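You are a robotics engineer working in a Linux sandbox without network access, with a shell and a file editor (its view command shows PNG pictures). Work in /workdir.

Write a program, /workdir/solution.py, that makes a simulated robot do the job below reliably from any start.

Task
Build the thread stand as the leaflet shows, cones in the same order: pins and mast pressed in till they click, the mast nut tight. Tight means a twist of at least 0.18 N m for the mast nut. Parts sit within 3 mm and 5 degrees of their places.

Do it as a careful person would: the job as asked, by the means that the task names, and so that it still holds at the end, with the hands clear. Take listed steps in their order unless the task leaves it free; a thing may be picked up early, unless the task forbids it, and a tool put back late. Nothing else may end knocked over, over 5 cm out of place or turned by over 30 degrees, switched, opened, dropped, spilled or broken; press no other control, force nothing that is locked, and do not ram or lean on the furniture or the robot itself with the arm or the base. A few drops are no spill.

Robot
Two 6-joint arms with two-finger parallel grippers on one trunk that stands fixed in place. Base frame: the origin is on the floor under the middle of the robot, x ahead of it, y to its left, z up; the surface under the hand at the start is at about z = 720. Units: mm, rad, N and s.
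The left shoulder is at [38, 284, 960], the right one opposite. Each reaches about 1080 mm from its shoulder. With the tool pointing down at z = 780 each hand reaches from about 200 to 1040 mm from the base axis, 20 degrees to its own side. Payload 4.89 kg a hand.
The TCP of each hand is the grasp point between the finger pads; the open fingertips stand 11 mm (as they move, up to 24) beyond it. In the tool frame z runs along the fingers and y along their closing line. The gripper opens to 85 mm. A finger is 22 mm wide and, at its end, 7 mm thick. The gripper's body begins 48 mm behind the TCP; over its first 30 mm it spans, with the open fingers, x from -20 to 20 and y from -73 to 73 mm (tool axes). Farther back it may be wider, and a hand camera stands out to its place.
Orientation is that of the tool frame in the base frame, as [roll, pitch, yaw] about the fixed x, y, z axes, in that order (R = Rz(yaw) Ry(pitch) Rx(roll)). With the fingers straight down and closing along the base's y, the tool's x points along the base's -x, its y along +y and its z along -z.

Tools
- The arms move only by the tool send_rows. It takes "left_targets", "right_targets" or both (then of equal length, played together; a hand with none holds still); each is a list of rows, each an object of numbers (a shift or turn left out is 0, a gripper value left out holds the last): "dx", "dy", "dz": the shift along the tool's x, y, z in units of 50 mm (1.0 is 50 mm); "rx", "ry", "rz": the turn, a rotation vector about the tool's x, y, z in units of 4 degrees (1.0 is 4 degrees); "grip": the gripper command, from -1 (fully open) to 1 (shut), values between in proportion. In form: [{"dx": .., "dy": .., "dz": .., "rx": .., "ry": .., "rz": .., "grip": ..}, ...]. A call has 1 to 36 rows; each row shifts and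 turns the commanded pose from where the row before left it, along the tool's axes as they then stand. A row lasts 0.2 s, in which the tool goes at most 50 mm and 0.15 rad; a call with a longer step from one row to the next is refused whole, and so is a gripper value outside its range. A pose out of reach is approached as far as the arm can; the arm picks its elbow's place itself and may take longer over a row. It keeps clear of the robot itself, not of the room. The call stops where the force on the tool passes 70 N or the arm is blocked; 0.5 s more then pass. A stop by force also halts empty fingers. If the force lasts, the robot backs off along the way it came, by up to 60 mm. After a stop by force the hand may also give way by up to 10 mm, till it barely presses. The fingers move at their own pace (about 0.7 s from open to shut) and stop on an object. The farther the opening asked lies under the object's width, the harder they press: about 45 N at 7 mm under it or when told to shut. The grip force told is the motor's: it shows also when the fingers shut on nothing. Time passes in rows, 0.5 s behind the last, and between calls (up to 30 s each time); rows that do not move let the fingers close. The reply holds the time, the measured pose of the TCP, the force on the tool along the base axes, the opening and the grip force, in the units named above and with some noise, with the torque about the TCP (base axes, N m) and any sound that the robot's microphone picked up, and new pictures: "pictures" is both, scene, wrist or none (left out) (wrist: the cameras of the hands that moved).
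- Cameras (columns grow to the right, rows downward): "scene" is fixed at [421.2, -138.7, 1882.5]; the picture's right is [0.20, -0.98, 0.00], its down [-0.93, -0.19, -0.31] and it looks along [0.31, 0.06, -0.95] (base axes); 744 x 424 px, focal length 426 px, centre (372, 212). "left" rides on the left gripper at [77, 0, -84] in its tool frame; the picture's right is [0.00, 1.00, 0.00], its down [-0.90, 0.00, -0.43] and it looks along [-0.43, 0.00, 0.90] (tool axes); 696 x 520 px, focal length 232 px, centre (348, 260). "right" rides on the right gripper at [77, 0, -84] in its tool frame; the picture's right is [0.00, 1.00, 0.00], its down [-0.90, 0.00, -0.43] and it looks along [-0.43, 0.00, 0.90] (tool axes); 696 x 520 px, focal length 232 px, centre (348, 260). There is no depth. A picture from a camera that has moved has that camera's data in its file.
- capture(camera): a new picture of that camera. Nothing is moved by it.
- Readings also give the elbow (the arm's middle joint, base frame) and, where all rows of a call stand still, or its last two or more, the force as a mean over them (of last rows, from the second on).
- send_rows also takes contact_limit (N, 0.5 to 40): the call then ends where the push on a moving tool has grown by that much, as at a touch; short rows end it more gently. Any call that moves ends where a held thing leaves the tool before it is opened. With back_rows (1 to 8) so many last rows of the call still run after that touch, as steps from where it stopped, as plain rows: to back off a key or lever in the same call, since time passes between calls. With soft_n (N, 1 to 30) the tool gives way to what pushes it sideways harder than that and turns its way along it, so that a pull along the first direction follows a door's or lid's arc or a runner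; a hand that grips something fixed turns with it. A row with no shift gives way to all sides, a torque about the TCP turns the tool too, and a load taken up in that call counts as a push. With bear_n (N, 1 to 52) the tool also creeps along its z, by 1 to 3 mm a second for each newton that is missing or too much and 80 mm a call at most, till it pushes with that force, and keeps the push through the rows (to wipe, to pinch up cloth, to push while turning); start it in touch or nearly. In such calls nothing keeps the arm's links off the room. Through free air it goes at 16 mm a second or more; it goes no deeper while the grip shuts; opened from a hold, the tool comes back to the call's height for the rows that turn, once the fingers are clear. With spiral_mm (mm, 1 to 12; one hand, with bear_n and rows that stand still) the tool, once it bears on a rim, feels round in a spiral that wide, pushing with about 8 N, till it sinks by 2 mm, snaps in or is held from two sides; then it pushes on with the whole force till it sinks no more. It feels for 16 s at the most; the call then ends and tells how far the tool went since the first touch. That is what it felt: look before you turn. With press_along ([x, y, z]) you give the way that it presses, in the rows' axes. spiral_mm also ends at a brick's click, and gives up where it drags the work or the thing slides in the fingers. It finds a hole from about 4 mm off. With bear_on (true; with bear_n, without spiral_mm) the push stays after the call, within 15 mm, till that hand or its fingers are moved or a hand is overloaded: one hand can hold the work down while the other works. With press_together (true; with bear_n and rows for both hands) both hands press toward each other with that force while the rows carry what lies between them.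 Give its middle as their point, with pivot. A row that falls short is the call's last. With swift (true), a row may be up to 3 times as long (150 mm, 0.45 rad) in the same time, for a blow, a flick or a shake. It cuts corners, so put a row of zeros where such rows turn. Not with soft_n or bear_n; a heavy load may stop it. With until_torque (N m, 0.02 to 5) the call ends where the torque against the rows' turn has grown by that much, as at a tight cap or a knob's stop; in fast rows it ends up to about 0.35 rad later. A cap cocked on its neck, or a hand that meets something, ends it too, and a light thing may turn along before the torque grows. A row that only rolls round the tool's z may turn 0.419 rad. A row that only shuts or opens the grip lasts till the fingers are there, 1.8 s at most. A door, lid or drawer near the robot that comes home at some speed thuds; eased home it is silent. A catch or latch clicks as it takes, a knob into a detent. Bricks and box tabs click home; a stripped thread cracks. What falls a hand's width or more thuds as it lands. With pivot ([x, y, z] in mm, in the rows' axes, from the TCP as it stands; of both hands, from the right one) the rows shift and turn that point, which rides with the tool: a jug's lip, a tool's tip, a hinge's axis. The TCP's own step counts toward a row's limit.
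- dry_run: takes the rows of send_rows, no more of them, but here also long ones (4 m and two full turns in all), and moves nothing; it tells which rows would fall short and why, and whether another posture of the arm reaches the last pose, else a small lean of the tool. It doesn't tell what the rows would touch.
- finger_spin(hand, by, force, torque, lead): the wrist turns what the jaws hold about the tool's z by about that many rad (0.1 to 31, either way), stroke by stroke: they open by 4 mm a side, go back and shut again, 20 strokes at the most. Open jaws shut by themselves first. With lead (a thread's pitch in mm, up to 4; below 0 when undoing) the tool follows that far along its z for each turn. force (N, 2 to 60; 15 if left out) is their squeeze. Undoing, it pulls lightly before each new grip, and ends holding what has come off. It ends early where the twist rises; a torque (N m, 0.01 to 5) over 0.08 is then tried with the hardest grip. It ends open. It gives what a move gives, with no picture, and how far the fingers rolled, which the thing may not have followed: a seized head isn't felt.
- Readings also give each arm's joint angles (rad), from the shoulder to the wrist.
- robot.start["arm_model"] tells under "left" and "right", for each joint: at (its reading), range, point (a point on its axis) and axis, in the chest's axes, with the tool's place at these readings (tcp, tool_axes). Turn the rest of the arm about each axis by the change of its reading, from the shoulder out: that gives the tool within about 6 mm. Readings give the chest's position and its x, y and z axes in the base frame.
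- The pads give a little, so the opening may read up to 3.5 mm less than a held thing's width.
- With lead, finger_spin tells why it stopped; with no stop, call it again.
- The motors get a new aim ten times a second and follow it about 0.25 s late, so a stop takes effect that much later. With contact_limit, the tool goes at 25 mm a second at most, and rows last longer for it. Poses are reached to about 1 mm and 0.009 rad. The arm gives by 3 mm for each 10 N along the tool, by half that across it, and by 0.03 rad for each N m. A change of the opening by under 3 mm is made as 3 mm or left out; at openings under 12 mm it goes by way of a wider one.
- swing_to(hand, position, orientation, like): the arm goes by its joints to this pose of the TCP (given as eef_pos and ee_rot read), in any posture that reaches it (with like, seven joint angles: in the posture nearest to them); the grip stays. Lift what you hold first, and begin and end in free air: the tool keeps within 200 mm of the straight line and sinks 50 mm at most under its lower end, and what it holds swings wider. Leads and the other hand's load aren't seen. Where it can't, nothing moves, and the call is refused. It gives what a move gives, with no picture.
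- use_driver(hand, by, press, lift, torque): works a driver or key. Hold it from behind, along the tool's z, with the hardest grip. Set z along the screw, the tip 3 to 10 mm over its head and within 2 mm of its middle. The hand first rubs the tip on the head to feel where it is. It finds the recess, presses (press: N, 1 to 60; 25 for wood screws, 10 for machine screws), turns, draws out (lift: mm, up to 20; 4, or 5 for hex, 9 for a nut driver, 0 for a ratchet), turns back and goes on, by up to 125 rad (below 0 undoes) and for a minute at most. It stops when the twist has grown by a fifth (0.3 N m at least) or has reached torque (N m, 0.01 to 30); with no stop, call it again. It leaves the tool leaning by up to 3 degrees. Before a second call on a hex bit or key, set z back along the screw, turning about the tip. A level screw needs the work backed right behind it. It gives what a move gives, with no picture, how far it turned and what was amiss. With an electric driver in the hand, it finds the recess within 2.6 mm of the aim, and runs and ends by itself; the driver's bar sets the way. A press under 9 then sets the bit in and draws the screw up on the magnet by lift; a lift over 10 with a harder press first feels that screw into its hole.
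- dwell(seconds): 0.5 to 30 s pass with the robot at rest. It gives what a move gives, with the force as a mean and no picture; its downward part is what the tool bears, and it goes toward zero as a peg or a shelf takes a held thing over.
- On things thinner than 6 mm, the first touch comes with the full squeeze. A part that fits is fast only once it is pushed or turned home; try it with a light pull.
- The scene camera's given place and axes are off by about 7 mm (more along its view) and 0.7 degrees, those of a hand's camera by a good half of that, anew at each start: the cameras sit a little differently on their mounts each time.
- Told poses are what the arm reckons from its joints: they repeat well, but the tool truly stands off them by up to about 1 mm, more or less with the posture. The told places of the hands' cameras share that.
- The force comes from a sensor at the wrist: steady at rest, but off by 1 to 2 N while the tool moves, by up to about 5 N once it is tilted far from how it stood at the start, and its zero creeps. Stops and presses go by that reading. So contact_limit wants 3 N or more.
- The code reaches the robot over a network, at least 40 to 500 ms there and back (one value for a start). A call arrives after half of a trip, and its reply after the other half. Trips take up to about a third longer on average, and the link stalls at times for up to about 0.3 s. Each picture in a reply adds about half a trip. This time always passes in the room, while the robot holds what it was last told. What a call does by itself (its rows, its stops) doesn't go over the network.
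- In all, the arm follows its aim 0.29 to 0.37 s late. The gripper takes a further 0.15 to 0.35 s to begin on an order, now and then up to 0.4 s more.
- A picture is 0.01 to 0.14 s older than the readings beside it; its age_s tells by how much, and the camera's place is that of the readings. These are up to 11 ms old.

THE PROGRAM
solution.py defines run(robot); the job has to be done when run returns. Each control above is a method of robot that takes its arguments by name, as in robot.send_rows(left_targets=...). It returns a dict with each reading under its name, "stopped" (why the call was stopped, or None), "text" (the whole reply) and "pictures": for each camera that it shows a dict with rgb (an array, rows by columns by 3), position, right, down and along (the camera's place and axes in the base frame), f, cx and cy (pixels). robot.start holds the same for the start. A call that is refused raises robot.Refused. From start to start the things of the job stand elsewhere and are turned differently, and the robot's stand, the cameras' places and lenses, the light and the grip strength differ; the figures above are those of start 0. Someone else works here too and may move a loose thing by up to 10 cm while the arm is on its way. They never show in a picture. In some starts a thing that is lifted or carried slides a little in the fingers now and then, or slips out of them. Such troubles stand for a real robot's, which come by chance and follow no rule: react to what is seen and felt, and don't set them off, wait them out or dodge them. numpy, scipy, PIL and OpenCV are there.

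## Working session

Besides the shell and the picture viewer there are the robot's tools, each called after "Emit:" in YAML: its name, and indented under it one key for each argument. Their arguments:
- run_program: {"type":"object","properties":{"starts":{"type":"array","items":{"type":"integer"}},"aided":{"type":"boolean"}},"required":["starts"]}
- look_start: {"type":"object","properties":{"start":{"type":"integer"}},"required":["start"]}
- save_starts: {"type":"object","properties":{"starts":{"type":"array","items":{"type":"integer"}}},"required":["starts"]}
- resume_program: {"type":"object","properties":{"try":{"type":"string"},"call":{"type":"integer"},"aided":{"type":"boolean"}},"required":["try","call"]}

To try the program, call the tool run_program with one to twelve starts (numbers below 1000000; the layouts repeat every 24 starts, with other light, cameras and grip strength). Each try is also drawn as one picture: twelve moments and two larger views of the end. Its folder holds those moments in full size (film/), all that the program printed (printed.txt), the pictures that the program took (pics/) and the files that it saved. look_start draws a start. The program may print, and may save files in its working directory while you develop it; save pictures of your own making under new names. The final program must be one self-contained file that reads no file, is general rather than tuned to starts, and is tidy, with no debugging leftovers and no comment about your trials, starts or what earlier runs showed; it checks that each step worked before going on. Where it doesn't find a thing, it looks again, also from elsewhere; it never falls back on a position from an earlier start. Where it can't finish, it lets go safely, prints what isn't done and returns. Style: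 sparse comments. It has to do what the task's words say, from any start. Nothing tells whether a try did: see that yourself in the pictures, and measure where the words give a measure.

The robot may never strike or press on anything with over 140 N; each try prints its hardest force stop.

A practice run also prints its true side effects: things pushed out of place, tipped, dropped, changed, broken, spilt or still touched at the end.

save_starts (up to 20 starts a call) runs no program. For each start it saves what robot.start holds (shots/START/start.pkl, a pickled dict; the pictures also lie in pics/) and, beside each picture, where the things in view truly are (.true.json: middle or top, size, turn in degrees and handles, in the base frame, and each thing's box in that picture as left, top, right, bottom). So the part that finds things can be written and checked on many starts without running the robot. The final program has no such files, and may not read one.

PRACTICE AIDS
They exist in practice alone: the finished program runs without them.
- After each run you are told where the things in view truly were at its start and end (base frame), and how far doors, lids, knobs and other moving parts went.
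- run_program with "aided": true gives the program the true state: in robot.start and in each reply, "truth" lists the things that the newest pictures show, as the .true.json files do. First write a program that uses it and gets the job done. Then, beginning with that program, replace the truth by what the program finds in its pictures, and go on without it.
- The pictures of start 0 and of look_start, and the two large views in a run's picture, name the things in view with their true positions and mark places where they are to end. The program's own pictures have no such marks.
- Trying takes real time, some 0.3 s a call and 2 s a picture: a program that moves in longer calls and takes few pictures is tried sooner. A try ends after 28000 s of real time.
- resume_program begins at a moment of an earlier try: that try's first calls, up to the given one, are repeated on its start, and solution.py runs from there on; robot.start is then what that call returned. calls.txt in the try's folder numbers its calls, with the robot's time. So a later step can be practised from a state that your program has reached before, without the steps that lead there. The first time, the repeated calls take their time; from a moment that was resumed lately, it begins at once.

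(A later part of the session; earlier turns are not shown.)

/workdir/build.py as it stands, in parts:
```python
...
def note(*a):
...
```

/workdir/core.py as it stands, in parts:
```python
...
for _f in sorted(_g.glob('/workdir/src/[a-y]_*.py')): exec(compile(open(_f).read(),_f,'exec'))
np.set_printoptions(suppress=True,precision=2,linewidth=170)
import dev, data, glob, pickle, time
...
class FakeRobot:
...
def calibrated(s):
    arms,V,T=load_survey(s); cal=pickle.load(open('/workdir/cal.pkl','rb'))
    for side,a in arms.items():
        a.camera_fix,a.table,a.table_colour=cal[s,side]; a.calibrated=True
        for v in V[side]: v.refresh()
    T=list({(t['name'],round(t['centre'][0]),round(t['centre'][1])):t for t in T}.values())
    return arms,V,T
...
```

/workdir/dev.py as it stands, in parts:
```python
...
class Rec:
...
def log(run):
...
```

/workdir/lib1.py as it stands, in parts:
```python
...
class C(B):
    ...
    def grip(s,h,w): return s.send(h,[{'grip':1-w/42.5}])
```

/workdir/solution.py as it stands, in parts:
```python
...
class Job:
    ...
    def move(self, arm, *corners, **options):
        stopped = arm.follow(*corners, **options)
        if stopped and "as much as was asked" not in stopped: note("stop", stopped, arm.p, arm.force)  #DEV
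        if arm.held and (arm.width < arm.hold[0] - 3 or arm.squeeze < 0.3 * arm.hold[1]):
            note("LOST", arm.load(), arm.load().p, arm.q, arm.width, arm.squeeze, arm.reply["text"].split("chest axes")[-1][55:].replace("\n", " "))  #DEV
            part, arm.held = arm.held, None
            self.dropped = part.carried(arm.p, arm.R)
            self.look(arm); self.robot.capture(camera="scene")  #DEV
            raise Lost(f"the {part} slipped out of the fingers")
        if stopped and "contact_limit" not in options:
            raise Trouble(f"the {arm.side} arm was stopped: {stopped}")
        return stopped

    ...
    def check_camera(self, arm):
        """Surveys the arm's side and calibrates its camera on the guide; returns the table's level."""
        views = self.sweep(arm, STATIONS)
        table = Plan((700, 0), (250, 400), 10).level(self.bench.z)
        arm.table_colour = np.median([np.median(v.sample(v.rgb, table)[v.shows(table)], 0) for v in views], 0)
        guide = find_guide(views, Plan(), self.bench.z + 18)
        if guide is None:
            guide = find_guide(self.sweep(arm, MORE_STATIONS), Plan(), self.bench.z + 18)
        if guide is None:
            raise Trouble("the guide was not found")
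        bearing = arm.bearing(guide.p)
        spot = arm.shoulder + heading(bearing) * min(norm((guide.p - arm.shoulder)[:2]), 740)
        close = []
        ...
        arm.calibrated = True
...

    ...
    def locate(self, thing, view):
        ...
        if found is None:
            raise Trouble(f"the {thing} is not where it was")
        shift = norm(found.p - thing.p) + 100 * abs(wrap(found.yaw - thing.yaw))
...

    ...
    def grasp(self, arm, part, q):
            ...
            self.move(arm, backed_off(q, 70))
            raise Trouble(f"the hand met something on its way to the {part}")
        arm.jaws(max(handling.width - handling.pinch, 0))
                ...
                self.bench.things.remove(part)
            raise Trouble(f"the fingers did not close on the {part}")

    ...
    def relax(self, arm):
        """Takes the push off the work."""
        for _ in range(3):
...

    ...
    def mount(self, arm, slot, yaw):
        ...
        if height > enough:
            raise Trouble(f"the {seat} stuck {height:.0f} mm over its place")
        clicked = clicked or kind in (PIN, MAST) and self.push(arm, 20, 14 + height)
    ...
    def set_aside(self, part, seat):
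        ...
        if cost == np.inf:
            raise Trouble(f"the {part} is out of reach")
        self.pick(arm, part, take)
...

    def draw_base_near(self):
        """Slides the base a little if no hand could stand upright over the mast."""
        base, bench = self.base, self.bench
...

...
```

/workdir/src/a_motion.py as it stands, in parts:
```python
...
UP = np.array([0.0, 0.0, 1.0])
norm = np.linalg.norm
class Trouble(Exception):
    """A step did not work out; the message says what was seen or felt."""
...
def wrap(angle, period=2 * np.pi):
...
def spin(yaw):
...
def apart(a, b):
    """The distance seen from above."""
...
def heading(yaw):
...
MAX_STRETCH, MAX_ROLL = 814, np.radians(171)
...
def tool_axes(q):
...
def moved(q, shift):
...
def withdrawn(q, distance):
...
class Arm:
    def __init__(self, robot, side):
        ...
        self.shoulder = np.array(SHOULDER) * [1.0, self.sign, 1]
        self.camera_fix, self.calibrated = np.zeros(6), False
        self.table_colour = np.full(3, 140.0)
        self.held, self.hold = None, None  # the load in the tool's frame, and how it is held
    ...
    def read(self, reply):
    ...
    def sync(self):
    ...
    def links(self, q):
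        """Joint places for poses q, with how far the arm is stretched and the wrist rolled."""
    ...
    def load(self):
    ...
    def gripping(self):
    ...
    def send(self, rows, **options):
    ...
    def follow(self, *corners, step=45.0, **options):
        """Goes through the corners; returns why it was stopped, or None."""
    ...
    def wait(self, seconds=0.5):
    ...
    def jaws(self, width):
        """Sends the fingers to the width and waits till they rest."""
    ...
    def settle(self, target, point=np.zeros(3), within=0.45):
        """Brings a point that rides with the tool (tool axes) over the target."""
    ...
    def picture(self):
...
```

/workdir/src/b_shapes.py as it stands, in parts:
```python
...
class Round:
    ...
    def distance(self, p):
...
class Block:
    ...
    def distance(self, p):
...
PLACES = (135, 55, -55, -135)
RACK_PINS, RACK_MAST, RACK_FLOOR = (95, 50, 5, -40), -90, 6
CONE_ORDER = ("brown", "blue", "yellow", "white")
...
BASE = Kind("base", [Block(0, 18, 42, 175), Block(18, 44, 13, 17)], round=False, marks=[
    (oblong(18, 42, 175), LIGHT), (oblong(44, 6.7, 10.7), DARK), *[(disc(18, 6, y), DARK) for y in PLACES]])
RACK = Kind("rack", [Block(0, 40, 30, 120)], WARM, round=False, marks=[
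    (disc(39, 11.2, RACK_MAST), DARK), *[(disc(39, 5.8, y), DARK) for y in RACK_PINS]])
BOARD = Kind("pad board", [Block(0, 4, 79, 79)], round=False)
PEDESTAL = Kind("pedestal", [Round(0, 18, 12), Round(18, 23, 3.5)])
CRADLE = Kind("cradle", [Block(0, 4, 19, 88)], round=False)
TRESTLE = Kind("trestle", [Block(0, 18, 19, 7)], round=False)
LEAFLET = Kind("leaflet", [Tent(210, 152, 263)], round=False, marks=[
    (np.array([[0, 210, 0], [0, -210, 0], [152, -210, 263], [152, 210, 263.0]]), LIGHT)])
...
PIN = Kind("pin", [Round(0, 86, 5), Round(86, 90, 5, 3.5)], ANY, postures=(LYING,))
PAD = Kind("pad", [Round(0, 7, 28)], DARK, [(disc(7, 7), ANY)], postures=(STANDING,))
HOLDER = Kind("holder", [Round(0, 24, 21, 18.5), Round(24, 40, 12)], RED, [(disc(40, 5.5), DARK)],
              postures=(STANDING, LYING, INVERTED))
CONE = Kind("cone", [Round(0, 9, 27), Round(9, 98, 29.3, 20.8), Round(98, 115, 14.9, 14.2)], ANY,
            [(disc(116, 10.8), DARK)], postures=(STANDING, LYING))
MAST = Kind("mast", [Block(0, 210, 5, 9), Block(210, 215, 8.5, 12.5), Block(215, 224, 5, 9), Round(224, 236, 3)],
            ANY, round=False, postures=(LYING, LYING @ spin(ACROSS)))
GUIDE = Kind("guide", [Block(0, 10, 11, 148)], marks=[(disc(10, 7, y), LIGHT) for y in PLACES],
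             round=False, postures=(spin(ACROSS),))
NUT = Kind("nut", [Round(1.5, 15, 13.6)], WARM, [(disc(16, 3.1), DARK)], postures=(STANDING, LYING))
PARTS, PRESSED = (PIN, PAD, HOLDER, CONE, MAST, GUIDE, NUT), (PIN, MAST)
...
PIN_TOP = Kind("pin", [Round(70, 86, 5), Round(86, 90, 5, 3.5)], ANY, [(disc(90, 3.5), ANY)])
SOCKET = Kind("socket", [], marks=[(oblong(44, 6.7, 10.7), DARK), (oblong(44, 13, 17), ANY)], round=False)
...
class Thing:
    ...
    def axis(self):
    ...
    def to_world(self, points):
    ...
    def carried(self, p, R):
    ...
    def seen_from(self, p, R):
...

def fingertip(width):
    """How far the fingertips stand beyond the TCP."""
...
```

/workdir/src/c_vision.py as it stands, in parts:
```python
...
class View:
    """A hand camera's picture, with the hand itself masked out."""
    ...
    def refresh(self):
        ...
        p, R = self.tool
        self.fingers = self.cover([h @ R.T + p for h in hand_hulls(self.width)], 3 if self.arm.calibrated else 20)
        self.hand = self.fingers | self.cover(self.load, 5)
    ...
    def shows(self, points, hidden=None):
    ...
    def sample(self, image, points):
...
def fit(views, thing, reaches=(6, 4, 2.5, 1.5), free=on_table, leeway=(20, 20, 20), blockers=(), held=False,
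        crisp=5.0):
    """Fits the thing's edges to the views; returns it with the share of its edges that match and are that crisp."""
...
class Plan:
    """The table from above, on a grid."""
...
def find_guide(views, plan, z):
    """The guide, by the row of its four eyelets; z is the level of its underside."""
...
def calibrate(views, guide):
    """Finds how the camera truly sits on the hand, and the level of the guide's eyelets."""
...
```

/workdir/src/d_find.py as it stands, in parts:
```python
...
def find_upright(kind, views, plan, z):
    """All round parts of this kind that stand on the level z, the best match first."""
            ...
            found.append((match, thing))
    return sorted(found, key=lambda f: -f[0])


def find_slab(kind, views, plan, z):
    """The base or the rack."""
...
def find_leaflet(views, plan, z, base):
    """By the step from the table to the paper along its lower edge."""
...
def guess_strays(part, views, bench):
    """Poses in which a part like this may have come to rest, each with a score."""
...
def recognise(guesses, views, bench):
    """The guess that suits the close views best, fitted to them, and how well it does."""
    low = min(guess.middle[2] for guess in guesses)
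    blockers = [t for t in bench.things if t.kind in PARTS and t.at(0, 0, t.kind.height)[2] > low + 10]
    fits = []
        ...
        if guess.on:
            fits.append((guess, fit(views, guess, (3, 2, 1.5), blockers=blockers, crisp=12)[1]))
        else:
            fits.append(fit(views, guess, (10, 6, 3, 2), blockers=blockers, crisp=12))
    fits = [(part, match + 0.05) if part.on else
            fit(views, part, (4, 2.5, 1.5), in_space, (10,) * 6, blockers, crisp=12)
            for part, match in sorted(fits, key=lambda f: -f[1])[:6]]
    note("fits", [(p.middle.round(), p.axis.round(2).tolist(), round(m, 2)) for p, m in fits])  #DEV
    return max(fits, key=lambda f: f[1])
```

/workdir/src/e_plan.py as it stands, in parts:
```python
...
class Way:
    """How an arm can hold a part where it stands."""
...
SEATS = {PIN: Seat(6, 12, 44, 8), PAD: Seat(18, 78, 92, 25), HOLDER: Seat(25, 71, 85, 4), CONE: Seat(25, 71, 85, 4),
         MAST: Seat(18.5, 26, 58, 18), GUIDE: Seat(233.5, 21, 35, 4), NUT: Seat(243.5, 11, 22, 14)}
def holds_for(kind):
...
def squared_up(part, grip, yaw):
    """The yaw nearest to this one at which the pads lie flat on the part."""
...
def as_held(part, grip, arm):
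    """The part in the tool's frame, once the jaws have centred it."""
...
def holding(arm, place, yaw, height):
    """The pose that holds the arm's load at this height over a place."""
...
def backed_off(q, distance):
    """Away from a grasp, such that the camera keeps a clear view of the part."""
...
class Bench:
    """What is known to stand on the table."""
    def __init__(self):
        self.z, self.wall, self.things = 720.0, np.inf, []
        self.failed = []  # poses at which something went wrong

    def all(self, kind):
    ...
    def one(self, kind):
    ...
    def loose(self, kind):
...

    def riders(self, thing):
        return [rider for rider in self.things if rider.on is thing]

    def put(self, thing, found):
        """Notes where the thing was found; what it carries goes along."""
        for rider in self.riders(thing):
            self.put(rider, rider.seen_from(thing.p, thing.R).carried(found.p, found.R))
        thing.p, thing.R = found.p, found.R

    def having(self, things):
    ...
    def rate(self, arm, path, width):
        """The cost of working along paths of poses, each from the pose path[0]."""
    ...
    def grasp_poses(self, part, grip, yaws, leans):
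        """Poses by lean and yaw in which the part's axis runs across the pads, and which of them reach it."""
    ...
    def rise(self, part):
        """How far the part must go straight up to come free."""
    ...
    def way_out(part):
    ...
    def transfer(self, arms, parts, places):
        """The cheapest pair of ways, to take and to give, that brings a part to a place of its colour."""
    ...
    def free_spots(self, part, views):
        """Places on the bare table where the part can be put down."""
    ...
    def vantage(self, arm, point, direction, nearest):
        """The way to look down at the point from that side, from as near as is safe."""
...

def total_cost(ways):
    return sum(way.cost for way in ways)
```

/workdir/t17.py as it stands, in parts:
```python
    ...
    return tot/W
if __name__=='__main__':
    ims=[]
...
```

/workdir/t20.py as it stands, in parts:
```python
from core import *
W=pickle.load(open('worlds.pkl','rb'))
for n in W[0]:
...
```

```bash
cd /workdir && cat > src/f_job.py <<'E'


# ---------------------------------------------------------------- the job

# Poses of the left hand, z over the table; the right hand mirrors them.
STATIONS = ((640, 430, 340, 0, 0), (620, 110, 340, 0, 0), (800, 90, 340, 0, 0), (830, 400, 340, 0, 0),
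            (930, 480, 340, 2.7, -0.35), (930, 160, 340, 2.5, -0.35))
MORE_STATIONS = ((500, 200, 340, 0, 0), (740, 260, 340, 0, 0), (700, 600, 340, 0, 0), (900, 330, 340, 2.6, -0.2))
HOME = (480, 600, 370, 0, 0)
CHECK_POSES = ((0, 0, 210), (0, 0.45, 180), (1.5, 0.1, 180), (2.6, 0, 220), (-1.5, 0.1, 180), (-0.3, -0.25, 180))
BENEATH = {HOLDER: (PIN_TOP, SEATS[PIN].level), MAST: (SOCKET, 0),
           GUIDE: (MAST, SEATS[MAST].level), NUT: (GUIDE, SEATS[GUIDE].level)}
NUT_TORQUE = 0.3
PATIENCE = 24  # steps without a part being mounted


class Hands:
    """Moving, looking, taking and putting down."""

    def __init__(self, robot):
        self.robot, self.bench = robot, Bench()
        self.arms = [Arm(robot, side) for side in ("left", "right")]
        self.last_seen = None  # the part that last left the fingers
        self.duds = []  # places where the fingers closed on nothing

    def move(self, arm, *corners, **options):
        """Returns whether the hand touched something."""
        stopped = arm.follow(*corners, **options)
        if stopped and "as much as was asked" not in stopped: note("stop", stopped[:90], arm.p, arm.force)  #DEV
        if arm.held and not arm.gripping():
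            arm.wait(1)
            if not arm.gripping():
                self.last_seen, arm.held = arm.load(), None
                note("LOST", self.last_seen, self.last_seen.p, arm.width, arm.squeeze, arm.reply.get("heard"))  #DEV
                raise Trouble(f"the {self.last_seen} slipped out of the fingers")
        if stopped and ("contact_limit" not in options or "left the tool" in stopped):
            raise Trouble(f"the {arm.side} arm was stopped: {stopped}")
        return bool(stopped)

    def station(self, arm, pose):
        return moved(np.array(pose) * [1, arm.sign, 1, arm.sign, 1], self.bench.z * UP)

    def park(self, arm):
        if norm(arm.p - self.station(arm, HOME)[:3]) > 20:
            self.move(arm, *self.cross(arm, self.station(arm, HOME), arm.width))

    def cross(self, arm, goal, width):
        """Goes to a place over the goal; returns the corners of the way down."""
        across, down, gap = self.bench.route(arm, goal, width)
        if gap < 3: note("tight route", gap, arm.q, goal)  #DEV
        if gap < -8 or self.move(arm, *across, **({"contact_limit": 8} if gap < 0 else {})):
            raise Trouble(f"something is in the way of the {arm.side} arm")
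        arm.aim[:3] = arm.p
        return down or [goal]

    def travel(self, arm, goal, width=None):
        for other in self.arms:
            if other is not arm:
                self.park(other)
        down = self.cross(arm, goal, max(width or 0, arm.width))
        if width and not arm.held and abs(width - arm.width) > 3:
            arm.jaws(width)
        return down

    def go(self, arm, goal, width=None):
        self.move(arm, *self.travel(arm, goal, width))

    def look(self, arm):
        return View(arm.picture(), arm)

    def look_from(self, arm, q):
        self.go(arm, q, 85)
        return self.look(arm)

    def locate(self, thing, view):
        """Refits a thing that should be in view, or what carries it."""
        bench, thing = self.bench, thing.on or thing
        found, match = fit([view], thing, blockers=[t for t in bench.things if t.on is thing])
        note("locate", thing, found.p - thing.p, wrap(found.yaw - thing.yaw) * 100, match)  #DEV
        if thing.kind is BASE and match < 0.65:
            found = find_slab(BASE, [view], Plan(thing.p[:2], (340, 340), 4.0), thing.p[2])
            if found and mismatch(found, thing) > 6:
                bench.put(thing, found)
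                raise Trouble("the base has moved")
        elif match > 0.4 and mismatch(found, thing) < 25:
            bench.put(thing, found)
        else:
            if thing.kind in PARTS:
                bench.things.remove(thing)
            raise Trouble(f"the {thing} is not where it was")

    def grasp(self, way):
        bench, arm, part, (grip, lean) = self.bench, way.arm, way.part, way.hold
        bench.failed.append(way.q)
        down = self.travel(arm, backed_off(way.q, 70), grip.opening)
        self.locate(part, self.look(arm))
        self.move(arm, *down)
        self.locate(part, self.look(arm))
        yaw = way.q[3] if part.kind.round else squared_up(part, grip, way.q[3])
        q = bench.grasp_poses(part, grip, np.array([yaw]), [lean])[0][0, 0]
        self.move(arm, backed_off(q, 55))
        arm.idle_force = arm.force
        if self.move(arm, q, contact_limit=6):
            if norm(arm.p - q[:3]) > 3.5:
                self.move(arm, backed_off(q, 70))
                raise Trouble(f"the hand met something on its way to the {part}")
            self.relax(arm)
        arm.jaws(max(grip.width - grip.pinch, 0))
        arm.shut_width = arm.width
        note("grasp", part, arm.side, q, arm.p - q[:3], arm.width, arm.squeeze, arm.force)  #DEV
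        if not (arm.gripping() and -grip.give < arm.width - grip.width < 2.5):
            arm.jaws(grip.opening)
            self.move(arm, backed_off(q, 70))
            if part.kind in PARTS:
                bench.things.remove(part)
                self.duds.append(part.middle)
            raise Trouble(f"the fingers did not close on the {part}")
        bench.failed.pop()

    def pick(self, way):
        arm, part = way.arm, way.part
        self.grasp(way)
        arm.held, arm.hold = as_held(part, way.hold[0], arm), way.hold
        self.bench.things.remove(part)
        self.move(arm, moved(arm.aim, UP * self.bench.rise(part)))
        arm.clicked = False

    def lower(self, arm, place):
        """Lowers the load till it touches; returns its height over the place."""
        self.move(arm, moved(arm.aim, UP * (place.p[2] - arm.load().p[2] - 2)), contact_limit=5)
        note("lower", arm.load().p - place.p, arm.force, arm.clicked)  #DEV
        return arm.load().p[2] - place.p[2]

    def push(self, arm, force):
        """Pushes down till the force has grown by that much, unless a click has been heard."""
        if not arm.clicked:
            self.move(arm, moved(arm.aim, -UP * (12 + force / 2)), step=2, contact_limit=force)
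            note("push", arm.p, arm.force, arm.clicked)  #DEV

    def feel_in(self, arm):
        """Searches in a spiral; returns whether the load found its way."""
        self.relax(arm)
        stopped = arm.send([{"dz": 0.0}] * 3, bear_n=9, spiral_mm=5, press_along=(-arm.R[2]).tolist())
        note("spiral", arm.reply.get(f"the {arm.side} tool went since the first touch"), arm.force, str(stopped)[:70], arm.clicked)  #DEV
        arm.sync()
        self.relax(arm)
        return "sank" in str(stopped)

    def relax(self, arm):
        """Takes the push off the work."""
        for _ in range(3):
            push = arm.force[2] - arm.idle_force[2]
            if push < 3:
                break
            self.move(arm, moved(arm.aim, UP * push / 2.2))
        arm.sync()

    def release(self, arm, part):
        self.last_seen, arm.held = part, None
        self.relax(arm)
        arm.jaws(arm.hold[0].width + 12)
        self.move(arm, withdrawn(arm.aim, self.bench.way_out(part)))

    def put_down(self, way):
        arm, spot = way.arm, way.part
        self.go(arm, holding(arm, spot, way.q[3], 20))
        arm.idle_force = arm.force
        self.lower(arm, spot)
        self.bench.things.append(spot)
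        self.release(arm, spot)


class Stocktaker(Hands):
    """Finding out where everything is, at the start and after a mishap."""

    def __init__(self, robot):
        super().__init__(robot)
        self.base = Thing(BASE, np.zeros(3))
        self.bench.seats = [
            Thing(kind, np.array([0.0, y, SEATS[kind].level]), colour=colour * (kind is CONE), on=self.base, mounted=True)
            for kind in PARTS for y, colour in zip((0,) if kind in (MAST, GUIDE, NUT) else PLACES, CONE_ORDER)]
        self.views, self.stock = [], []  # the last survey in which all was accounted for, and what it showed
        self.strays = []

    def sweep(self, arm, stations):
        return [self.look_from(arm, self.station(arm, pose)) for pose in stations]

    def survey(self, stations=STATIONS):
        return [view for arm in self.arms for view in self.sweep(arm, stations)]

    def check_camera(self, arm):
        """Surveys the arm's side and calibrates its camera on the guide."""
        z, views = self.bench.z, self.sweep(arm, STATIONS)
        table = Plan((700, 0), (250, 400), 10).level(z)
        arm.table_colour = np.median([np.median(v.sample(v.rgb, table)[v.shows(table)], 0) for v in views[:4]], 0)
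        guide = find_guide(views, Plan(), z + 18) or find_guide(self.sweep(arm, MORE_STATIONS), Plan(), z + 18)
        if guide is None:
            raise Trouble("the guide was not found")
        bearing = arm.bearing(guide.p)
        spot = (arm.shoulder + heading(bearing) * min(apart(guide.p, arm.shoulder), 740))[:2]
        self.go(arm, np.r_[spot, z + 340, bearing, 0])
        close = []
        for yaw, tilt, height in CHECK_POSES:
            self.move(arm, np.r_[spot, z + height, bearing + yaw, tilt])
            close.append(self.look(arm))
        self.move(arm, np.r_[spot, z + 340, bearing, 0])
        arm.camera_fix, eyelets = calibrate(close, guide)
        arm.table = eyelets - 28
        for view in views:
            view.refresh()
        self.views += views
        note("camera", arm.side, arm.camera_fix, arm.table)  #DEV

    def missing(self):
        """The seats for which no part is known."""
        parts = [t for kind in PARTS for t in self.bench.loose(kind)] + [arm.held for arm in self.arms if arm.held]
        names, seats = [str(part) for part in parts], []
        for seat in self.bench.seats:
            if str(seat) in names:
                names.remove(str(seat))
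            else:
                seats.append(seat)
        return seats

    def take_stock(self):
        """Finds the kit as it is laid out at the start."""
        bench = self.bench
        bench.z = np.mean([arm.table for arm in self.arms])
        self.find_kit(self.views)
        if self.missing() or not bench.one(LEAFLET):
            self.find_kit(self.views + self.survey(MORE_STATIONS))
        if not (bench.one(BASE) and bench.one(RACK)):
            self.views = self.survey()
            raise Trouble("the base or the rack was not found")
        self.remember(self.views)

    def find_kit(self, views):
        bench, z, coarse, fine = self.bench, self.bench.z, Plan(cell=4.0), Plan()
        base, rack = find_slab(BASE, views, coarse, z), find_slab(RACK, views, coarse, z)
        bench.things = []
        if not (base and rack):
            return
        bench.put(self.base, base)
        bench.things += [self.base, rack] + self.rack_places(PIN, rack) + self.rack_places(MAST, rack)
        leaflet = find_leaflet(views, coarse, z, base)
        for kind in (PAD, HOLDER, CONE, NUT):
            for part in find_upright(kind, views, fine, z + 18 * (kind is PAD)):
                printed = leaflet and leaflet.distance(part.p) < 10
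                twice = any(apart(t.p, part.p) < 25 for t in bench.things if t.kind in PARTS)
                if str(part) in map(str, self.missing()) and not (printed or twice):
                    bench.things.append(part)
        bench.things += pad_board(bench.all(PAD), z)
        guide = find_guide(views, fine, z + 18)
        if guide:
            guide = fit(nearest(views, guide.p), guide, (3, 2, 1.5))[0]
            bench.things += [guide, Thing(CRADLE, guide.at(0, 0, -18), guide.R)]
            bench.things += [Thing(TRESTLE, guide.at(0, y, -18), guide.R) for y in (-82, 82)]
        bench.wall = max([t.p[0] + 45 for t in bench.things] + [leaflet.p[0] + 150 if leaflet else rack.p[0] + 200])
        bench.things += [leaflet] if leaflet else []

    @staticmethod
    def rack_places(kind, rack):
        holes = {PIN: RACK_PINS, MAST: (RACK_MAST,)}.get(kind, ())
        return [Thing(kind, rack.at(0, y, RACK_FLOOR), rack.R, on=rack) for y in holes]

    def remember(self, views):
        self.views, self.stock = views, [copy.copy(thing) for thing in self.bench.things]
        note("stock", [(str(t), t.p[:2].round()) for t in self.stock if t.kind in PARTS + (BASE,) and not t.mounted], "missing", list(map(str, self.missing())))  #DEV

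    def review(self):
        """Looks the table over again, and searches for the parts that are not where they were."""
        bench, views = self.bench, self.survey()
        for thing in list(bench.things):
            if thing.kind in PARTS + (BASE, RACK) and not thing.on:
                blockers = [t for t in bench.things if t.kind in PARTS and t is not thing]
                found, match = fit(nearest(views, thing.middle), thing, blockers=blockers)
                if thing.kind in PARTS:
                    if match < 0.25:
                        note("pruned", thing, thing.p, match)  #DEV
                        bench.things.remove(thing)
                elif match > 0.6:
                    bench.put(thing, found)
                else:
                    bench.put(thing, find_slab(thing.kind, views, Plan(cell=4.0), bench.z) or thing)
        for seat in self.missing():
            self.seek(seat, views, self.views)
        if self.missing():
            more = self.survey(MORE_STATIONS)
            for seat in self.missing():
                self.seek(seat, more, [])
        if not self.missing():
            self.remember(views)

    def berths(self, wanted):
        """The holes and posts into or onto which a part like this may have fallen."""
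        bench = self.bench
        places = self.rack_places(wanted.kind, bench.one(RACK))
        if wanted.kind is bench.seats[0].kind:
            places += [Thing(s.kind, s.p, s.R, wanted.colour, s.on) for s in bench.seats if s.kind is wanted.kind]
        return [place for place in places if all(apart(place.p, t.p) > 6 for t in bench.all(wanted.kind))]

    def seek(self, wanted, views, earlier):
        bench = self.bench
        known = [t for t in bench.things if t.kind in PARTS + (LEAFLET,)]
        gone = [t for t in self.stock if t.kind in PARTS and not any(
            k.kind is t.kind and norm(k.p - t.p) < 4 for k in known)]
        news = [view.news(old, gone, known) for view, old in itertools.zip_longest(views, earlier)]
        guesses = guess_strays(wanted, news, bench)
        for place in self.berths(wanted):
            guesses.append((0.45 if self.last_seen and apart(place.p, self.last_seen.p) < 12 else 0.1, place))
        guesses.sort(key=lambda g: -g[0] * 0.5 ** sum(apart(g[1].middle, dud) < 25 for dud in self.duds))
        note("guesses", wanted, list({tuple((g.middle[:2] / 20).round()): (g.middle.round(), round(float(s), 2)) for s, g in guesses[::-1]}.values())[::-1][:8])  #DEV
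        guesses = [guess for _, guess in guesses]
        for _ in range(3):
            near = [guess for guess in guesses if apart(guess.middle, guesses[0].middle) < 40]
            if not near:
                break
            guesses = [guess for guess in guesses if guess not in near]
            part, match = recognise(near, self.inspect(near[0]), bench)
            note("recognised", part, part.middle, part.axis.round(2).tolist(), match, bool(part.on))  #DEV
            if match > 0.35:
                return self.adopt(part)

    def inspect(self, thing):
        """Close views of a thing from three sides."""
        nearest = max(150, 0.7 * np.ptp(thing.kind.skin, axis=0).max())
        rounds = [[self.bench.vantage(arm, thing.middle, arm.bearing(thing.p) + turn, nearest)
                   for turn in (np.pi, 1.2, -1.2)] for arm in self.arms]
        ways = min(rounds, key=lambda ways: sum(min(way.cost, 30) for way in ways))
        return [self.look_from(way.arm, way.q) for way in ways if way.cost < np.inf]

    def adopt(self, part):
        """A part that only needs to lie on its seat may stay if it is found there."""
        for seat in self.bench.seats:
            if str(seat) == str(part) and part.kind in (PAD, HOLDER, CONE, GUIDE) and mismatch(part, seat) < 4:
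                return self.bench.fill(seat)
        self.bench.things.append(part)
        self.strays.append(part)


class Job(Stocktaker):
    def __init__(self, robot):
        super().__init__(robot)
        self.doubt = False
        self.attempts = 0  # at mounting the part in hand
        self.prepared_for = None

    def seats_for(self, kind):
        return [seat for seat in self.bench.seats if seat.kind is kind]

    # ---- mounting

    def approach(self, way):
        """Brings the load just over its seat, aiming at what it has to go on or in."""
        arm, seat, yaw = way.arm, way.part, way.q[3]
        fitting = SEATS[seat.kind]
        down = self.travel(arm, holding(arm, seat, yaw, fitting.hover))
        if len(down) > 1:
            self.locate(seat, self.look(arm))
        side = arm.R[:, 1] * np.sign(arm.R[:, 1] @ (arm.shoulder - arm.p))
        aside = 45 * side * (seat.kind in (HOLDER, GUIDE))
        self.move(arm, *down[:-1], moved(holding(arm, seat, yaw, fitting.hover), aside))
        view = self.look(arm)
        self.locate(seat, view)
        place = Thing(seat.kind, seat.p + heading(yaw) * (0, 1.5, -1.5)[self.attempts - 1], seat.R)
        if seat.kind in BENEATH:
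            kind, level = BENEATH[seat.kind]
            expected = Thing(kind, seat.p + UP * (level - fitting.level), seat.R)
            found, match = fit([view], expected, (5, 3, 2, 1.5), leeway=(3, 3, 1))
            note("under", expected, found.p - expected.p, match)  #DEV
            if match > 0.55 and apart(found.p, expected.p) < 5:
                place.p = place.p + found.p - expected.p
        self.move(arm, holding(arm, place, yaw, fitting.hover))
        arm.idle_force = arm.force
        if not self.move(arm, holding(arm, place, yaw, fitting.entry + 5), contact_limit=5):
            arm.settle(place.p, arm.held.p)

    def insert(self, arm, seat):
        """Lets the load down. A pin or the mast may have slid in the fingers, so for them the click counts."""
        fitting, pressed = SEATS[seat.kind], seat.kind in PRESSED
        felt = False
        for again in (False, True):
            caught = self.lower(arm, seat) < fitting.caught or felt and pressed
            if pressed:
                self.push(arm, 20 if caught else 14)
            if caught or pressed and arm.clicked:
                return
            if not again:
                felt = self.feel_in(arm)
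        height = arm.load().p[2] - seat.p[2]
        self.move(arm, moved(arm.aim, UP * (fitting.hover - height)))
        raise Trouble(f"the {seat} stuck {height:.0f} mm over its place")

    def press(self, seat):
        """Presses a pin or the mast home with shut fingertips; returns whether it is home."""
        top, ways = seat.at(0, 0, seat.kind.height), []
        for arm in self.arms:
            yaws = arm.bearing(top) + np.radians(np.arange(-180, 181, 12))
            q = np.array([np.r_[top + UP * fingertip(0), yaw, 0] for yaw in yaws])
            others = self.bench.having([t for t in self.bench.things if apart(t.p, top) > 6 or t.kind is BASE])
            cost = others.rate(arm, np.stack([q, moved(q, 20 * UP)]), 0)
            ways.append(Way(cost.min(), arm, q=q[cost.argmin()]))
        way = cheapest(ways)
        if way.cost == np.inf:
            return False
        arm = way.arm
        self.go(arm, moved(way.q, 20 * UP))
        arm.jaws(0)
        arm.settle(top)
        arm.clicked = False
        touched = self.move(arm, moved(arm.aim, -25 * UP), contact_limit=5)
        if touched:
            self.push(arm, 36)
            self.push(arm, 12)
        home = touched and (arm.clicked or abs(arm.p[2] - way.q[2]) < 1.2)
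        self.move(arm, moved(way.q, 20 * UP))
        return home

    def screw(self, arm, way, most, **options):
        """Turns the nut till the twist rises; returns how far the fingers rolled and why they stopped."""
        rolled, stopped = 0.0, None
        while not stopped and rolled < most:
            reply = arm.read(self.robot.finger_spin(hand=arm.side, by=12 * way, force=20, lead=float(way), **options))
            rolled, stopped = rolled + max(abs(reply["fingers rolled"]), 1), reply["stopped"]
            note("spin", arm.p, arm.q[3], rolled, stopped, reply.get("heard"))  #DEV
        arm.sync()
        return rolled, str(stopped)

    def tighten(self, arm):
        """Returns whether the nut ran down its whole thread and came tight; if not, it is undone."""
        arm.held = None
        rolled, stopped = self.screw(arm, 1, 70, torque=NUT_TORQUE)
        tight = rolled > 25 and "rose to the torque" in stopped
        if not tight:
            self.screw(arm, -1, 44)
        return tight

    def mount(self, arm):
        bench, kind = self.bench, arm.held.kind
        seats = [seat for seat in self.seats_for(bench.seats[0].kind) if str(seat) == str(arm.held)]
        way = cheapest(w for seat in seats for w in bench.ways(arm, seat, [arm.hold], True))
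        self.attempts += 1
        if way.cost == np.inf or self.attempts > 3:
            return self.get_rid(arm)
        seat = way.part
        bench.failed.append(way.q)
        try:
            self.approach(way)
            self.insert(arm, seat)
        except Trouble:
            if not (kind in PRESSED and arm.clicked):
                raise
        bench.failed.pop()
        home = self.tighten(arm) if kind is NUT else arm.clicked
        standing = Thing(kind, seat.p, seat.R, seat.colour, self.base)
        bench.things.append(standing)
        self.release(arm, seat)
        if kind in PRESSED:
            home = home or self.press(seat)
        elif kind is not NUT:
            bench.things.remove(standing)
            found, match = fit([self.look(arm)], seat, (4, 2.5, 1.5))
            note("verify", seat, found.p - seat.p, wrap(found.yaw - seat.yaw) * 100, match)  #DEV
            home = match > 0.45 and apart(found.p, seat.p) < 4.5
        if not home:
            raise Trouble(f"the {seat} is not home")
        bench.things = [thing for thing in bench.things if thing is not standing]
        bench.fill(seat)

    # ---- making room and reach

    def get_rid(self, arm):
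        spots = self.bench.free_spots(arm.load(), self.views)
        way = cheapest(w for spot in spots for w in self.bench.ways(arm, spot, [arm.hold], True))
        if way.cost == np.inf:
            raise Trouble(f"there is no room to put the {arm.held} down")
        self.put_down(way)

    def set_aside(self, part, later, worth=np.inf):
        """Moves a part to a free spot from which it can be taken to its seat later, if that costs less than worth."""
        later, options = later.having([t for t in later.things if t is not part]), []
        for spot in self.bench.free_spots(part, self.views):
            there = self.bench.transfer(self.arms, [part], [spot])
            if total_cost(there) < np.inf:
                onward = total_cost(later.transfer(self.arms, [spot], self.seats_for(part.kind)))
                if onward < worth:
                    options.append((total_cost(there) + onward + 8 * needs_standing(spot), there))
        if options:
            cost, (take, give) = min(options, key=lambda option: option[0])
            note("aside", part, give.part.p, cost, take.arm.side, take.q, give.q)  #DEV
            self.pick(take)
            self.attempts = 0
            self.put_down(give)
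        return bool(options)

    def draw_base_near(self):
        """Slides the base a little if no hand could stand upright over the mast."""
        base, bench = self.base, self.bench
        others = [t for t in bench.things if t is not base and t.on is not base]
        rim = base.to_world(BASE.skin)

        def stretch(shift):
            top = base.p + shift + UP * 294
            return min(arm.links(np.r_[top, arm.bearing(top), 0])["stretch"] for arm in self.arms)

        if stretch(0) < MAX_STRETCH - 1.5:
            return False
        shifts = sorted((np.array([x, y, 0]) for x in range(-120, 1, 4) for y in range(-120, 121, 4)), key=norm)
        shift = next((s for s in shifts
                      if stretch(s) < MAX_STRETCH - 8 and min(t.distance(rim + s).min() for t in others) > 6), None)
        way = cheapest(w for arm in self.arms for w in bench.ways(arm, base, holds_for(BASE)))
        note("drag", shift, way.cost)  #DEV
        if shift is None or way.cost == np.inf:
            return False
        arm = way.arm
        self.grasp(way)
        self.move(arm, moved(arm.aim, shift * (1 + 2 / norm(shift))), step=6)
        self.move(arm, arm.q)
        arm.jaws(44)
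        self.move(arm, backed_off(arm.aim, 70))
        bench.put(base, Thing(BASE, base.p + shift, base.R))
        self.doubt = True
        return True

    def clear_ahead(self, kind):
        """Moves a part now if it would be hard to get at once the stand is built up."""
        bench = self.bench
        before = [seat for seat in bench.seats if PARTS.index(seat.kind) < PARTS.index(kind)]
        later = bench.having([t for t in bench.things if t.mounted or all(t.kind is not s.kind for s in before)] + before)
        for part in bench.loose(kind) if before else ():
            cost = total_cost(later.transfer(self.arms, [part], self.seats_for(kind)))
            if cost > 9:
                return self.set_aside(part, later, cost - 4)
        return False

    # ---- deciding

    def next_part(self):
        bench, kind = self.bench, self.bench.seats[0].kind
        for seat in self.missing():
            if seat.kind is kind:
                raise Trouble(f"the {seat} was not found")
        if self.prepared_for is not kind:
            if self.draw_base_near() or self.clear_ahead(GUIDE) or self.clear_ahead(NUT):
                return
            self.prepared_for = kind
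        parts = [part for part in bench.loose(kind) if part in self.strays][:1] or bench.loose(kind)
        take, give = bench.transfer(self.arms, parts, self.seats_for(kind))
        note("====", kind.name, take.cost, give.cost, take.arm and take.arm.side, take.q, give.q)  #DEV
        part = take.part or parts[0]
        if (take.part is None or needs_standing(part)) and self.set_aside(part, bench):
            return
        if take.part is None:
            raise Trouble(f"the {part} is out of reach")
        self.pick(take)
        self.attempts = 0

    def step(self):
        for arm in self.arms:
            if arm.table is None:
                return self.check_camera(arm)
            if arm.held:
                return self.mount(arm)
        if not self.stock:
            self.take_stock()
        elif self.doubt:
            self.review()
        else:
            return self.next_part()
        self.doubt = False

    def build(self):
        """Works till the stand is built or nothing helps any more; returns what last went wrong."""
        idle, trouble = 0, None
        while self.bench.seats and idle < PATIENCE:
            left = len(self.bench.seats)
            try:
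                self.step()
            except Trouble as caught:
                note("TROUBLE", caught)  #DEV
                trouble, self.doubt = caught, True
            if len(self.bench.seats) < left:
                idle, self.doubt = 0, False
            else:
                idle += 1
        return trouble

    def let_go(self):
        for arm in self.arms:
            try:
                if arm.held:
                    self.get_rid(arm)
                self.park(arm)
            except Trouble as trouble:
                print(f"The {arm.side} hand could not withdraw: {trouble}.")


def run(robot):
    robot = dev.Rec(robot)  #DEV
    global REC; REC = robot  #DEV
    job = Job(robot)
    trouble = job.build()
    job.let_go()
    if job.bench.seats:
        print(f"Not finished: {trouble}. Still to mount: {', '.join(map(str, job.bench.seats))}.")
        robot.capture(camera="scene")  #DEV
E
python - <<'E'
def sub(path,pairs):
    s=open(path).read()
    for a,b in pairs:
        assert s.count(a)==1,(path,a,s.count(a))
        s=s.replace(a,b)
    open(path,'w').write(s)
sub('/workdir/src/a_motion.py',[('''        self.camera_fix, self.calibrated = np.zeros(6), False
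''','''        self.camera_fix, self.table = np.zeros(6), None  # as calibrated; the table's level as this arm sees it
''')])
sub('/workdir/src/b_shapes.py',[('[Round(0, 18, 12), Round(18, 23, 3.5)])','[Round(0, 18, 12)])'),
('''def fingertip(width):''','''def mismatch(a, b):
    """How far the farthest point of one thing is from its place in the other; half turns of bars don't count."""
    if a.kind.round:
        return max(norm(a.p - b.p), norm(a.middle - b.middle), 0.5 * a.kind.radius * norm(a.axis - b.axis))
    return norm(a.p - b.p) + 100 * (abs(wrap(a.yaw - b.yaw, np.pi)) + norm(a.axis - b.axis))


def needs_standing(part):
    return not part.upright and part.kind not in PRESSED


def fingertip(width):''')])
sub('/workdir/src/c_vision.py',[('3 if self.arm.calibrated else 20','3 if self.arm.table else 20')])
sub('/workdir/src/d_find.py',[('''    return sorted(found, key=lambda f: -f[0])
''','''    return [thing for _, thing in sorted(found, key=lambda f: -f[0])]


def pad_board(pads, z):
    """The board and its pedestals, from the pads that lie on them."""
    things = [Thing(PEDESTAL, np.r_[pad.p[:2], z]) for pad in pads]
    if len(pads) == 4:
        corners = np.array([pad.p[0] + 1j * pad.p[1] for pad in pads])
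        middle = corners.mean()
        yaw = np.angle(-((corners - middle) ** 4).sum()) / 4
        things.append(Thing(BOARD, np.array([middle.real, middle.imag, z]), spin(yaw)))
    return things
'''),
('''    fits = [(part, match + 0.05) if part.on else
            fit(views, part, (4, 2.5, 1.5), in_space, (10,) * 6, blockers, crisp=12)
            for part, match in sorted(fits, key=lambda f: -f[1])[:6]]
''','''    fits = sorted(fits, key=lambda f: -f[1])[:6]
    for part in [part for part, _ in fits if not part.on]:
        part, match = fit(views, part, (5, 3, 2, 1.5), in_space, (10,) * 6, blockers, crisp=12)
        fits.append((part, match - 0.07))
'''),
('(guess, fit(views, guess, (3, 2, 1.5), blockers=blockers, crisp=12)[1]))','(guess, fit(views, guess, (3, 2, 1.5), blockers=blockers, crisp=12)[1] + 0.04))'),
('(10, 6, 3, 2), blockers','(10, 6, 3, 1.5), blockers'),
('''    low = min(guess.middle[2] for guess in guesses)
''','''    if not views:
        return guesses[0], 0.0
    low = min(guess.middle[2] for guess in guesses)
'''),
])
sub('/workdir/src/e_plan.py',[('''        self.failed = []  # poses''','''        self.seats = []  # the parts still to be mounted, as they are to stand, in their order
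        self.failed = []  # poses'''),
('''    def riders(self, thing):
        return [rider for rider in self.things if rider.on is thing]

''','''    def fill(self, seat):
        self.seats.remove(seat)
        self.things.append(seat)

'''),
('''        for rider in self.riders(thing):
            self.put(rider, rider.seen_from(thing.p, thing.R).carried(found.p, found.R))
''','''        for rider in self.things + self.seats:
            if rider.on is thing:
                self.put(rider, rider.seen_from(thing.p, thing.R).carried(found.p, found.R))
'''),
('''def total_cost(ways):''','''def cheapest(ways):
    return min(ways, key=lambda way: way.cost, default=Way(np.inf))


def total_cost(ways):'''),
])
E
sed -i 's/a.calibrated=True/a.table=getattr(a,"table",None) or 720/' core.py && sed -i 's/^np.set_printoptions/note=lambda *a: None\nnp.set_printoptions/' core.py
python - <<'E'
import sys; sys.path.insert(0,'/workdir')
import dev
L=dev.log('/workdir/runs/017_start53')
for n,k,r in L:
    if n=='finger_spin': print(k,r['fingers rolled'],r['stopped'],r['right_grip_width'],r['left_grip_width'])
E
cat > t8.py <<'E'
from core import *
import sys
from multiprocessing import Pool
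W=pickle.load(open('worlds.pkl','rb'))
start=dev.log(11)[0][2]
def job(i):
    w=W[i]; j=Job(FakeRobot(start)); b=j.bench; T=lambda k,n:[Thing(k,p.copy(),R,c) for p,R,c in w[n]]
    b.z=w['base'][0][0][2]; b.put(j.base,T(BASE,'base')[0])
    b.things=[j.base]+T(RACK,'rack')+T(LEAFLET,'leaflet')+T(GUIDE,'guide')+T(PAD,'pad')[:4]+T(HOLDER,'holder')[:4]+T(NUT,'nut')[:1]
    leaf=b.one(LEAFLET); b.wall=1115; g=b.one(GUIDE)
    b.things+=[c for c in T(CONE,'cone') if leaf.distance(c.p)>20][:4]+pad_board(b.all(PAD),b.z)
    b.things+=[Thing(CRADLE,g.at(0,0,-18),g.R)]+[Thing(TRESTLE,g.at(0,y,-18),g.R) for y in (-82,82)]
    r=b.one(RACK); b.things+=j.rack_places(PIN,r)+j.rack_places(MAST,r)
    arms,V,_=calibrated(24+i); j.views=V['left'][:4]+V['right'][:4]; j.stock=[1]
    return j
def sim(i):
    j=job(i); b=j.bench; out=[]; t0=time.time(); gaps=[]
    def at(arm,q): arm.q=q.copy(); arm.aim=q.copy(); arm.p=q[:3].copy(); arm.R=tool_axes(q)
    def route(arm,goal,w):
        a,d,gap=b.route(arm,goal,w); gaps.append(gap); at(arm,goal)
        if gap<5: out.append(f'GAP{gap:.0f}')
    def pick(way):
        arm=way.arm; 
        for o in j.arms:
            if o is not arm and o.aim[2]<1050: route(o,j.station(o,HOME),o.width)
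        arm.width=way.hold[0].opening; route(arm,backed_off(way.q,70),arm.width); at(arm,way.q); arm.width=way.hold[0].width
        arm.held,arm.hold=as_held(way.part,way.hold[0],arm),way.hold; b.things.remove(way.part); at(arm,moved(way.q,UP*b.rise(way.part))); j.c=way.cost
    def put(way,h):
        arm=way.arm; route(arm,holding(arm,way.part,way.q[3],h),arm.width); q=holding(arm,way.part,way.q[3],0); arm.held=None; arm.width+=12; at(arm,withdrawn(q,b.way_out(way.part)))
    def put_down(way): put(way,20); b.things.append(way.part); out.append(f'[{way.part.kind.name}>{way.part.p[:2].round()} {j.c+way.cost:.0f}]')
    def mount(arm):
        way=cheapest(w for s in b.seats if str(s)==str(arm.held) for w in b.ways(arm,s,[arm.hold],True))
        put(way,SEATS[way.part.kind].hover); b.fill(way.part); out.append(f'{way.part.kind.name[:2]}{arm.side[0]}{np.degrees(way.q[4]):.0f}/{j.c+way.cost:.0f}')
    j.pick,j.put_down,j.mount=pick,put_down,mount
    j.grasp=lambda way:out.append('DRAG'); j.move=lambda *a,**k:None; j.review=lambda:None
    for a in j.arms: a.table=720; a.jaws=lambda w:None; at(a,j.station(a,HOME))
    for m in j.missing(): b.seats.remove(m); out.append(f'no {m}')
    try:
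        for n in range(60):
            if b.seats: j.step()
    except Trouble as t: out.append(str(t))
    return f'{i:2d} '+' '.join(out)+f' {time.time()-t0:.0f}s gap{min(gaps):.0f}'
if __name__=='__main__':
    ids=[int(a) for a in sys.argv[1:]] or range(24)
    with Pool(8) as p:
        for l in p.imap(sim,ids): print(l,flush=True)
E
nproc; OMP_NUM_THREADS=1 timeout 550 python t8.py
```

```text
{'hand': 'right', 'by': 12, 'force': 20, 'torque': 0.3, 'lead': 1.0} 12.008 None 42.0 33.9
{'hand': 'right', 'by': 12, 'force': 20, 'torque': 0.3, 'lead': 1.0} 12.008 None 42.0 33.9
{'hand': 'right', 'by': 12, 'force': 20, 'torque': 0.3, 'lead': 1.0} 12.008 None 42.0 33.9
{'hand': 'right', 'by': 12, 'force': 20, 'torque': 0.3, 'lead': 1.0} 1.885 the twist at the wrist rose to the torque asked for 42.3 33.9
2
 0 pir0/1 pir0/1 pir0/1 pir20/2 par0/5 par0/5 par0/5 par0/5 hol0/0 hor0/0 hor10/1 hor40/6 col0/0 col0/0 col30/2 col30/2 mar45/3 gur0/2 nur0/0 55s gap19
 1 pir0/1 pir0/1 pir0/1 pir20/2 par0/5 par0/5 par0/5 par0/5 hor0/0 hor0/0 hol0/0 hol0/1 col0/0 col10/1 col30/2 col30/3 mar45/3 gur0/2 nur0/0 66s gap17
 2 [nut>[566.  40.] 0] pir0/1 pir0/1 pir10/2 pir20/2 par0/5 par0/5 par10/6 pal20/6 hol0/0 hol0/0 hol0/0 hol0/0 col0/0 col20/1 col30/2 col40/3 mar45/3 gul10/3 nul0/0 85s gap16
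 3 pir0/1 pir0/1 pir0/1 pir20/2 par0/5 par0/5 par0/5 par0/5 hol0/0 hor0/0 hol0/0 hol10/1 col0/0 col20/1 col30/2 col40/3 mar45/3 gur0/2 nur0/0 60s gap10
 4 pir0/1 pir0/1 pir10/2 pir20/2 par0/5 par0/5 par0/6 par10/6 hol0/0 hol0/0 hol20/2 hol30/2 col0/0 col10/1 col10/1 col10/1 mar45/3 gul0/2 nur0/2 54s gap19
 5 pir0/1 pir0/1 pir0/1 pir20/2 par0/5 par0/5 par0/6 par10/6 hor0/0 hol0/0 hol10/1 hol10/1 col0/0 col0/0 col10/1 col20/1 mar45/3 gul0/2 nur0/1 60s gap16
 6 pir0/1 pir0/1 pir0/1 pir20/2 par0/5 par0/5 par0/5 par0/5 hor0/0 hol0/0 hol0/0 hor10/1 col0/0 col0/0 col20/1 col20/1 mar45/3 gur0/2 nur0/0 64s gap17
 7 pir0/1 pir0/1 pir0/1 pir20/2 par0/5 pal0/5 par0/5 par0/5 hol0/0 hol0/0 hol0/0 hol20/2 col0/0 col0/0 col0/0 col20/1 mar45/3 gul0/2 nur0/0 67s gap19
 8 pir0/1 pir0/1 pir0/1 pir20/2 par0/5 par0/5 par0/5 par0/5 hol0/0 hol0/0 hol0/1 hol30/2 col0/0 col10/1 cor10/1 col20/1 mar45/3 gur0/2 nur0/0 68s gap17
 9 [nut>[477. -90.] 0] pir0/1 pir0/1 pir0/1 pir20/2 par0/5 pal0/5 par0/5 par0/5 hol0/0 hol0/0 hol0/0 hol30/2 col0/0 col0/0 col20/1 col40/3 mar45/3 gul0/2 nul0/0 97s gap17
10 pir0/1 pir0/1 pir0/1 pir20/2 par0/5 par0/5 par0/5 par0/5 hor0/0 hol0/0 hol0/0 hol20/1 cor0/0 col0/1 col10/1 col20/1 mar45/3 gur0/2 nur0/0 71s gap17
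11 pir0/1 pir0/1 pir0/1 pir20/2 par0/5 par0/5 par0/5 par10/6 hol0/0 hor0/0 hol0/0 hol10/1 col0/0 col20/1 col20/1 col40/3 mar45/3 gur0/2 nur0/0 62s gap12
12 pir0/1 pir0/1 pir0/1 pir20/2 par0/5 par0/5 par0/5 par0/5 hor0/0 hor0/0 hol0/0 hor0/0 cor0/0 col0/0 col20/1 col20/1 mar45/3 gul10/3 nur0/0 69s gap17
13 pir0/1 pir0/1 pir0/1 pir20/2 par0/5 par0/5 par0/5 par0/5 hol0/0 hol0/1 hor10/1 hol20/1 col-10/1 col20/1 cor30/2 cor50/6 mar45/3 gur0/2 nur0/0 61s gap19
14 pir0/2 pir10/2 pir10/2 pir20/2 par0/5 par0/5 par0/6 par10/6 hor0/0 hol10/1 hol30/4 hol40/6 col0/0 col0/0 col0/0 cor10/1 mar45/3 gul0/2 nul0/0 62s gap16
15 pir0/1 pir0/1 pir0/1 pir20/2 par0/5 par0/5 par0/5 par10/6 hol0/0 hor0/0 hol0/0 hol30/3 col0/0 col0/0 col10/1 col20/1 mar45/3 gul10/3 nur0/0 62s gap5
16 no yellow cone pir0/1 pir0/1 pir0/1 pir20/2 par0/5 par0/5 par0/5 par0/5 hol0/0 hor0/0 hol10/1 hor30/2 col0/0 col10/1 col30/2 mar45/3 gur0/2 nur0/0 55s gap19
17 pir0/1 pir0/1 pir0/1 pir20/2 par0/5 par0/5 par0/6 par10/6 hol0/0 hor0/0 hol0/0 hol20/2 col0/0 col10/1 col10/1 cor30/2 mar45/3 gul0/2 nur0/2 59s gap19
18 [nut>[497.  10.] 0] pir10/2 pir10/2 pir10/2 pir20/2 par0/5 pal0/5 par0/5 par10/6 hor0/0 hol0/0 hol10/1 hol20/2 col0/0 col10/1 col30/2 col30/2 mar45/3 gul0/2 nul0/0 75s gap9
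19 pir0/1 pir0/1 pir0/1 pir20/2 par0/5 par0/5 par0/5 par0/5 hol0/0 hol0/0 hol0/0 hor20/1 col0/0 col10/1 col30/2 col50/4 mar45/3 gur10/4 nur0/0 62s gap19
20 [nut>[575.   0.] 1] pir0/1 pir0/1 pir0/1 pir20/2 par0/5 par0/5 par0/6 par10/6 hol0/0 hol0/0 hol0/0 hol10/1 col0/0 cor0/0 col10/1 col20/2 mar45/3 gur20/4 nul0/0 73s gap6
21 pir0/1 pir0/1 pir0/1 pir20/2 par0/5 par0/5 par0/5 par0/5 hor0/0 hol0/0 hol0/0 hol10/1 col10/1 col10/1 col30/2 col30/2 mar45/3 gul0/2 nur0/0 60s gap17
22 pir0/1 pir0/1 pir0/1 pir20/2 par0/5 par0/5 par0/5 par10/6 hol0/0 hol0/0 hol0/0 hol0/0 col0/0 col10/1 col20/1 col20/1 mar45/3 gur0/2 nur0/0 54s gap19
23 DRAG [guide>[ 631. -130.] 5] pir20/2 pir-10/2 pir10/2 pir20/2 par0/5 par0/5 par0/5 par10/6 hol0/0 hor0/0 hol0/0 hol40/3 col10/1 col10/1 col20/1 col30/2 mar45/3 gur10/1 nur0/1 47s gap19
```

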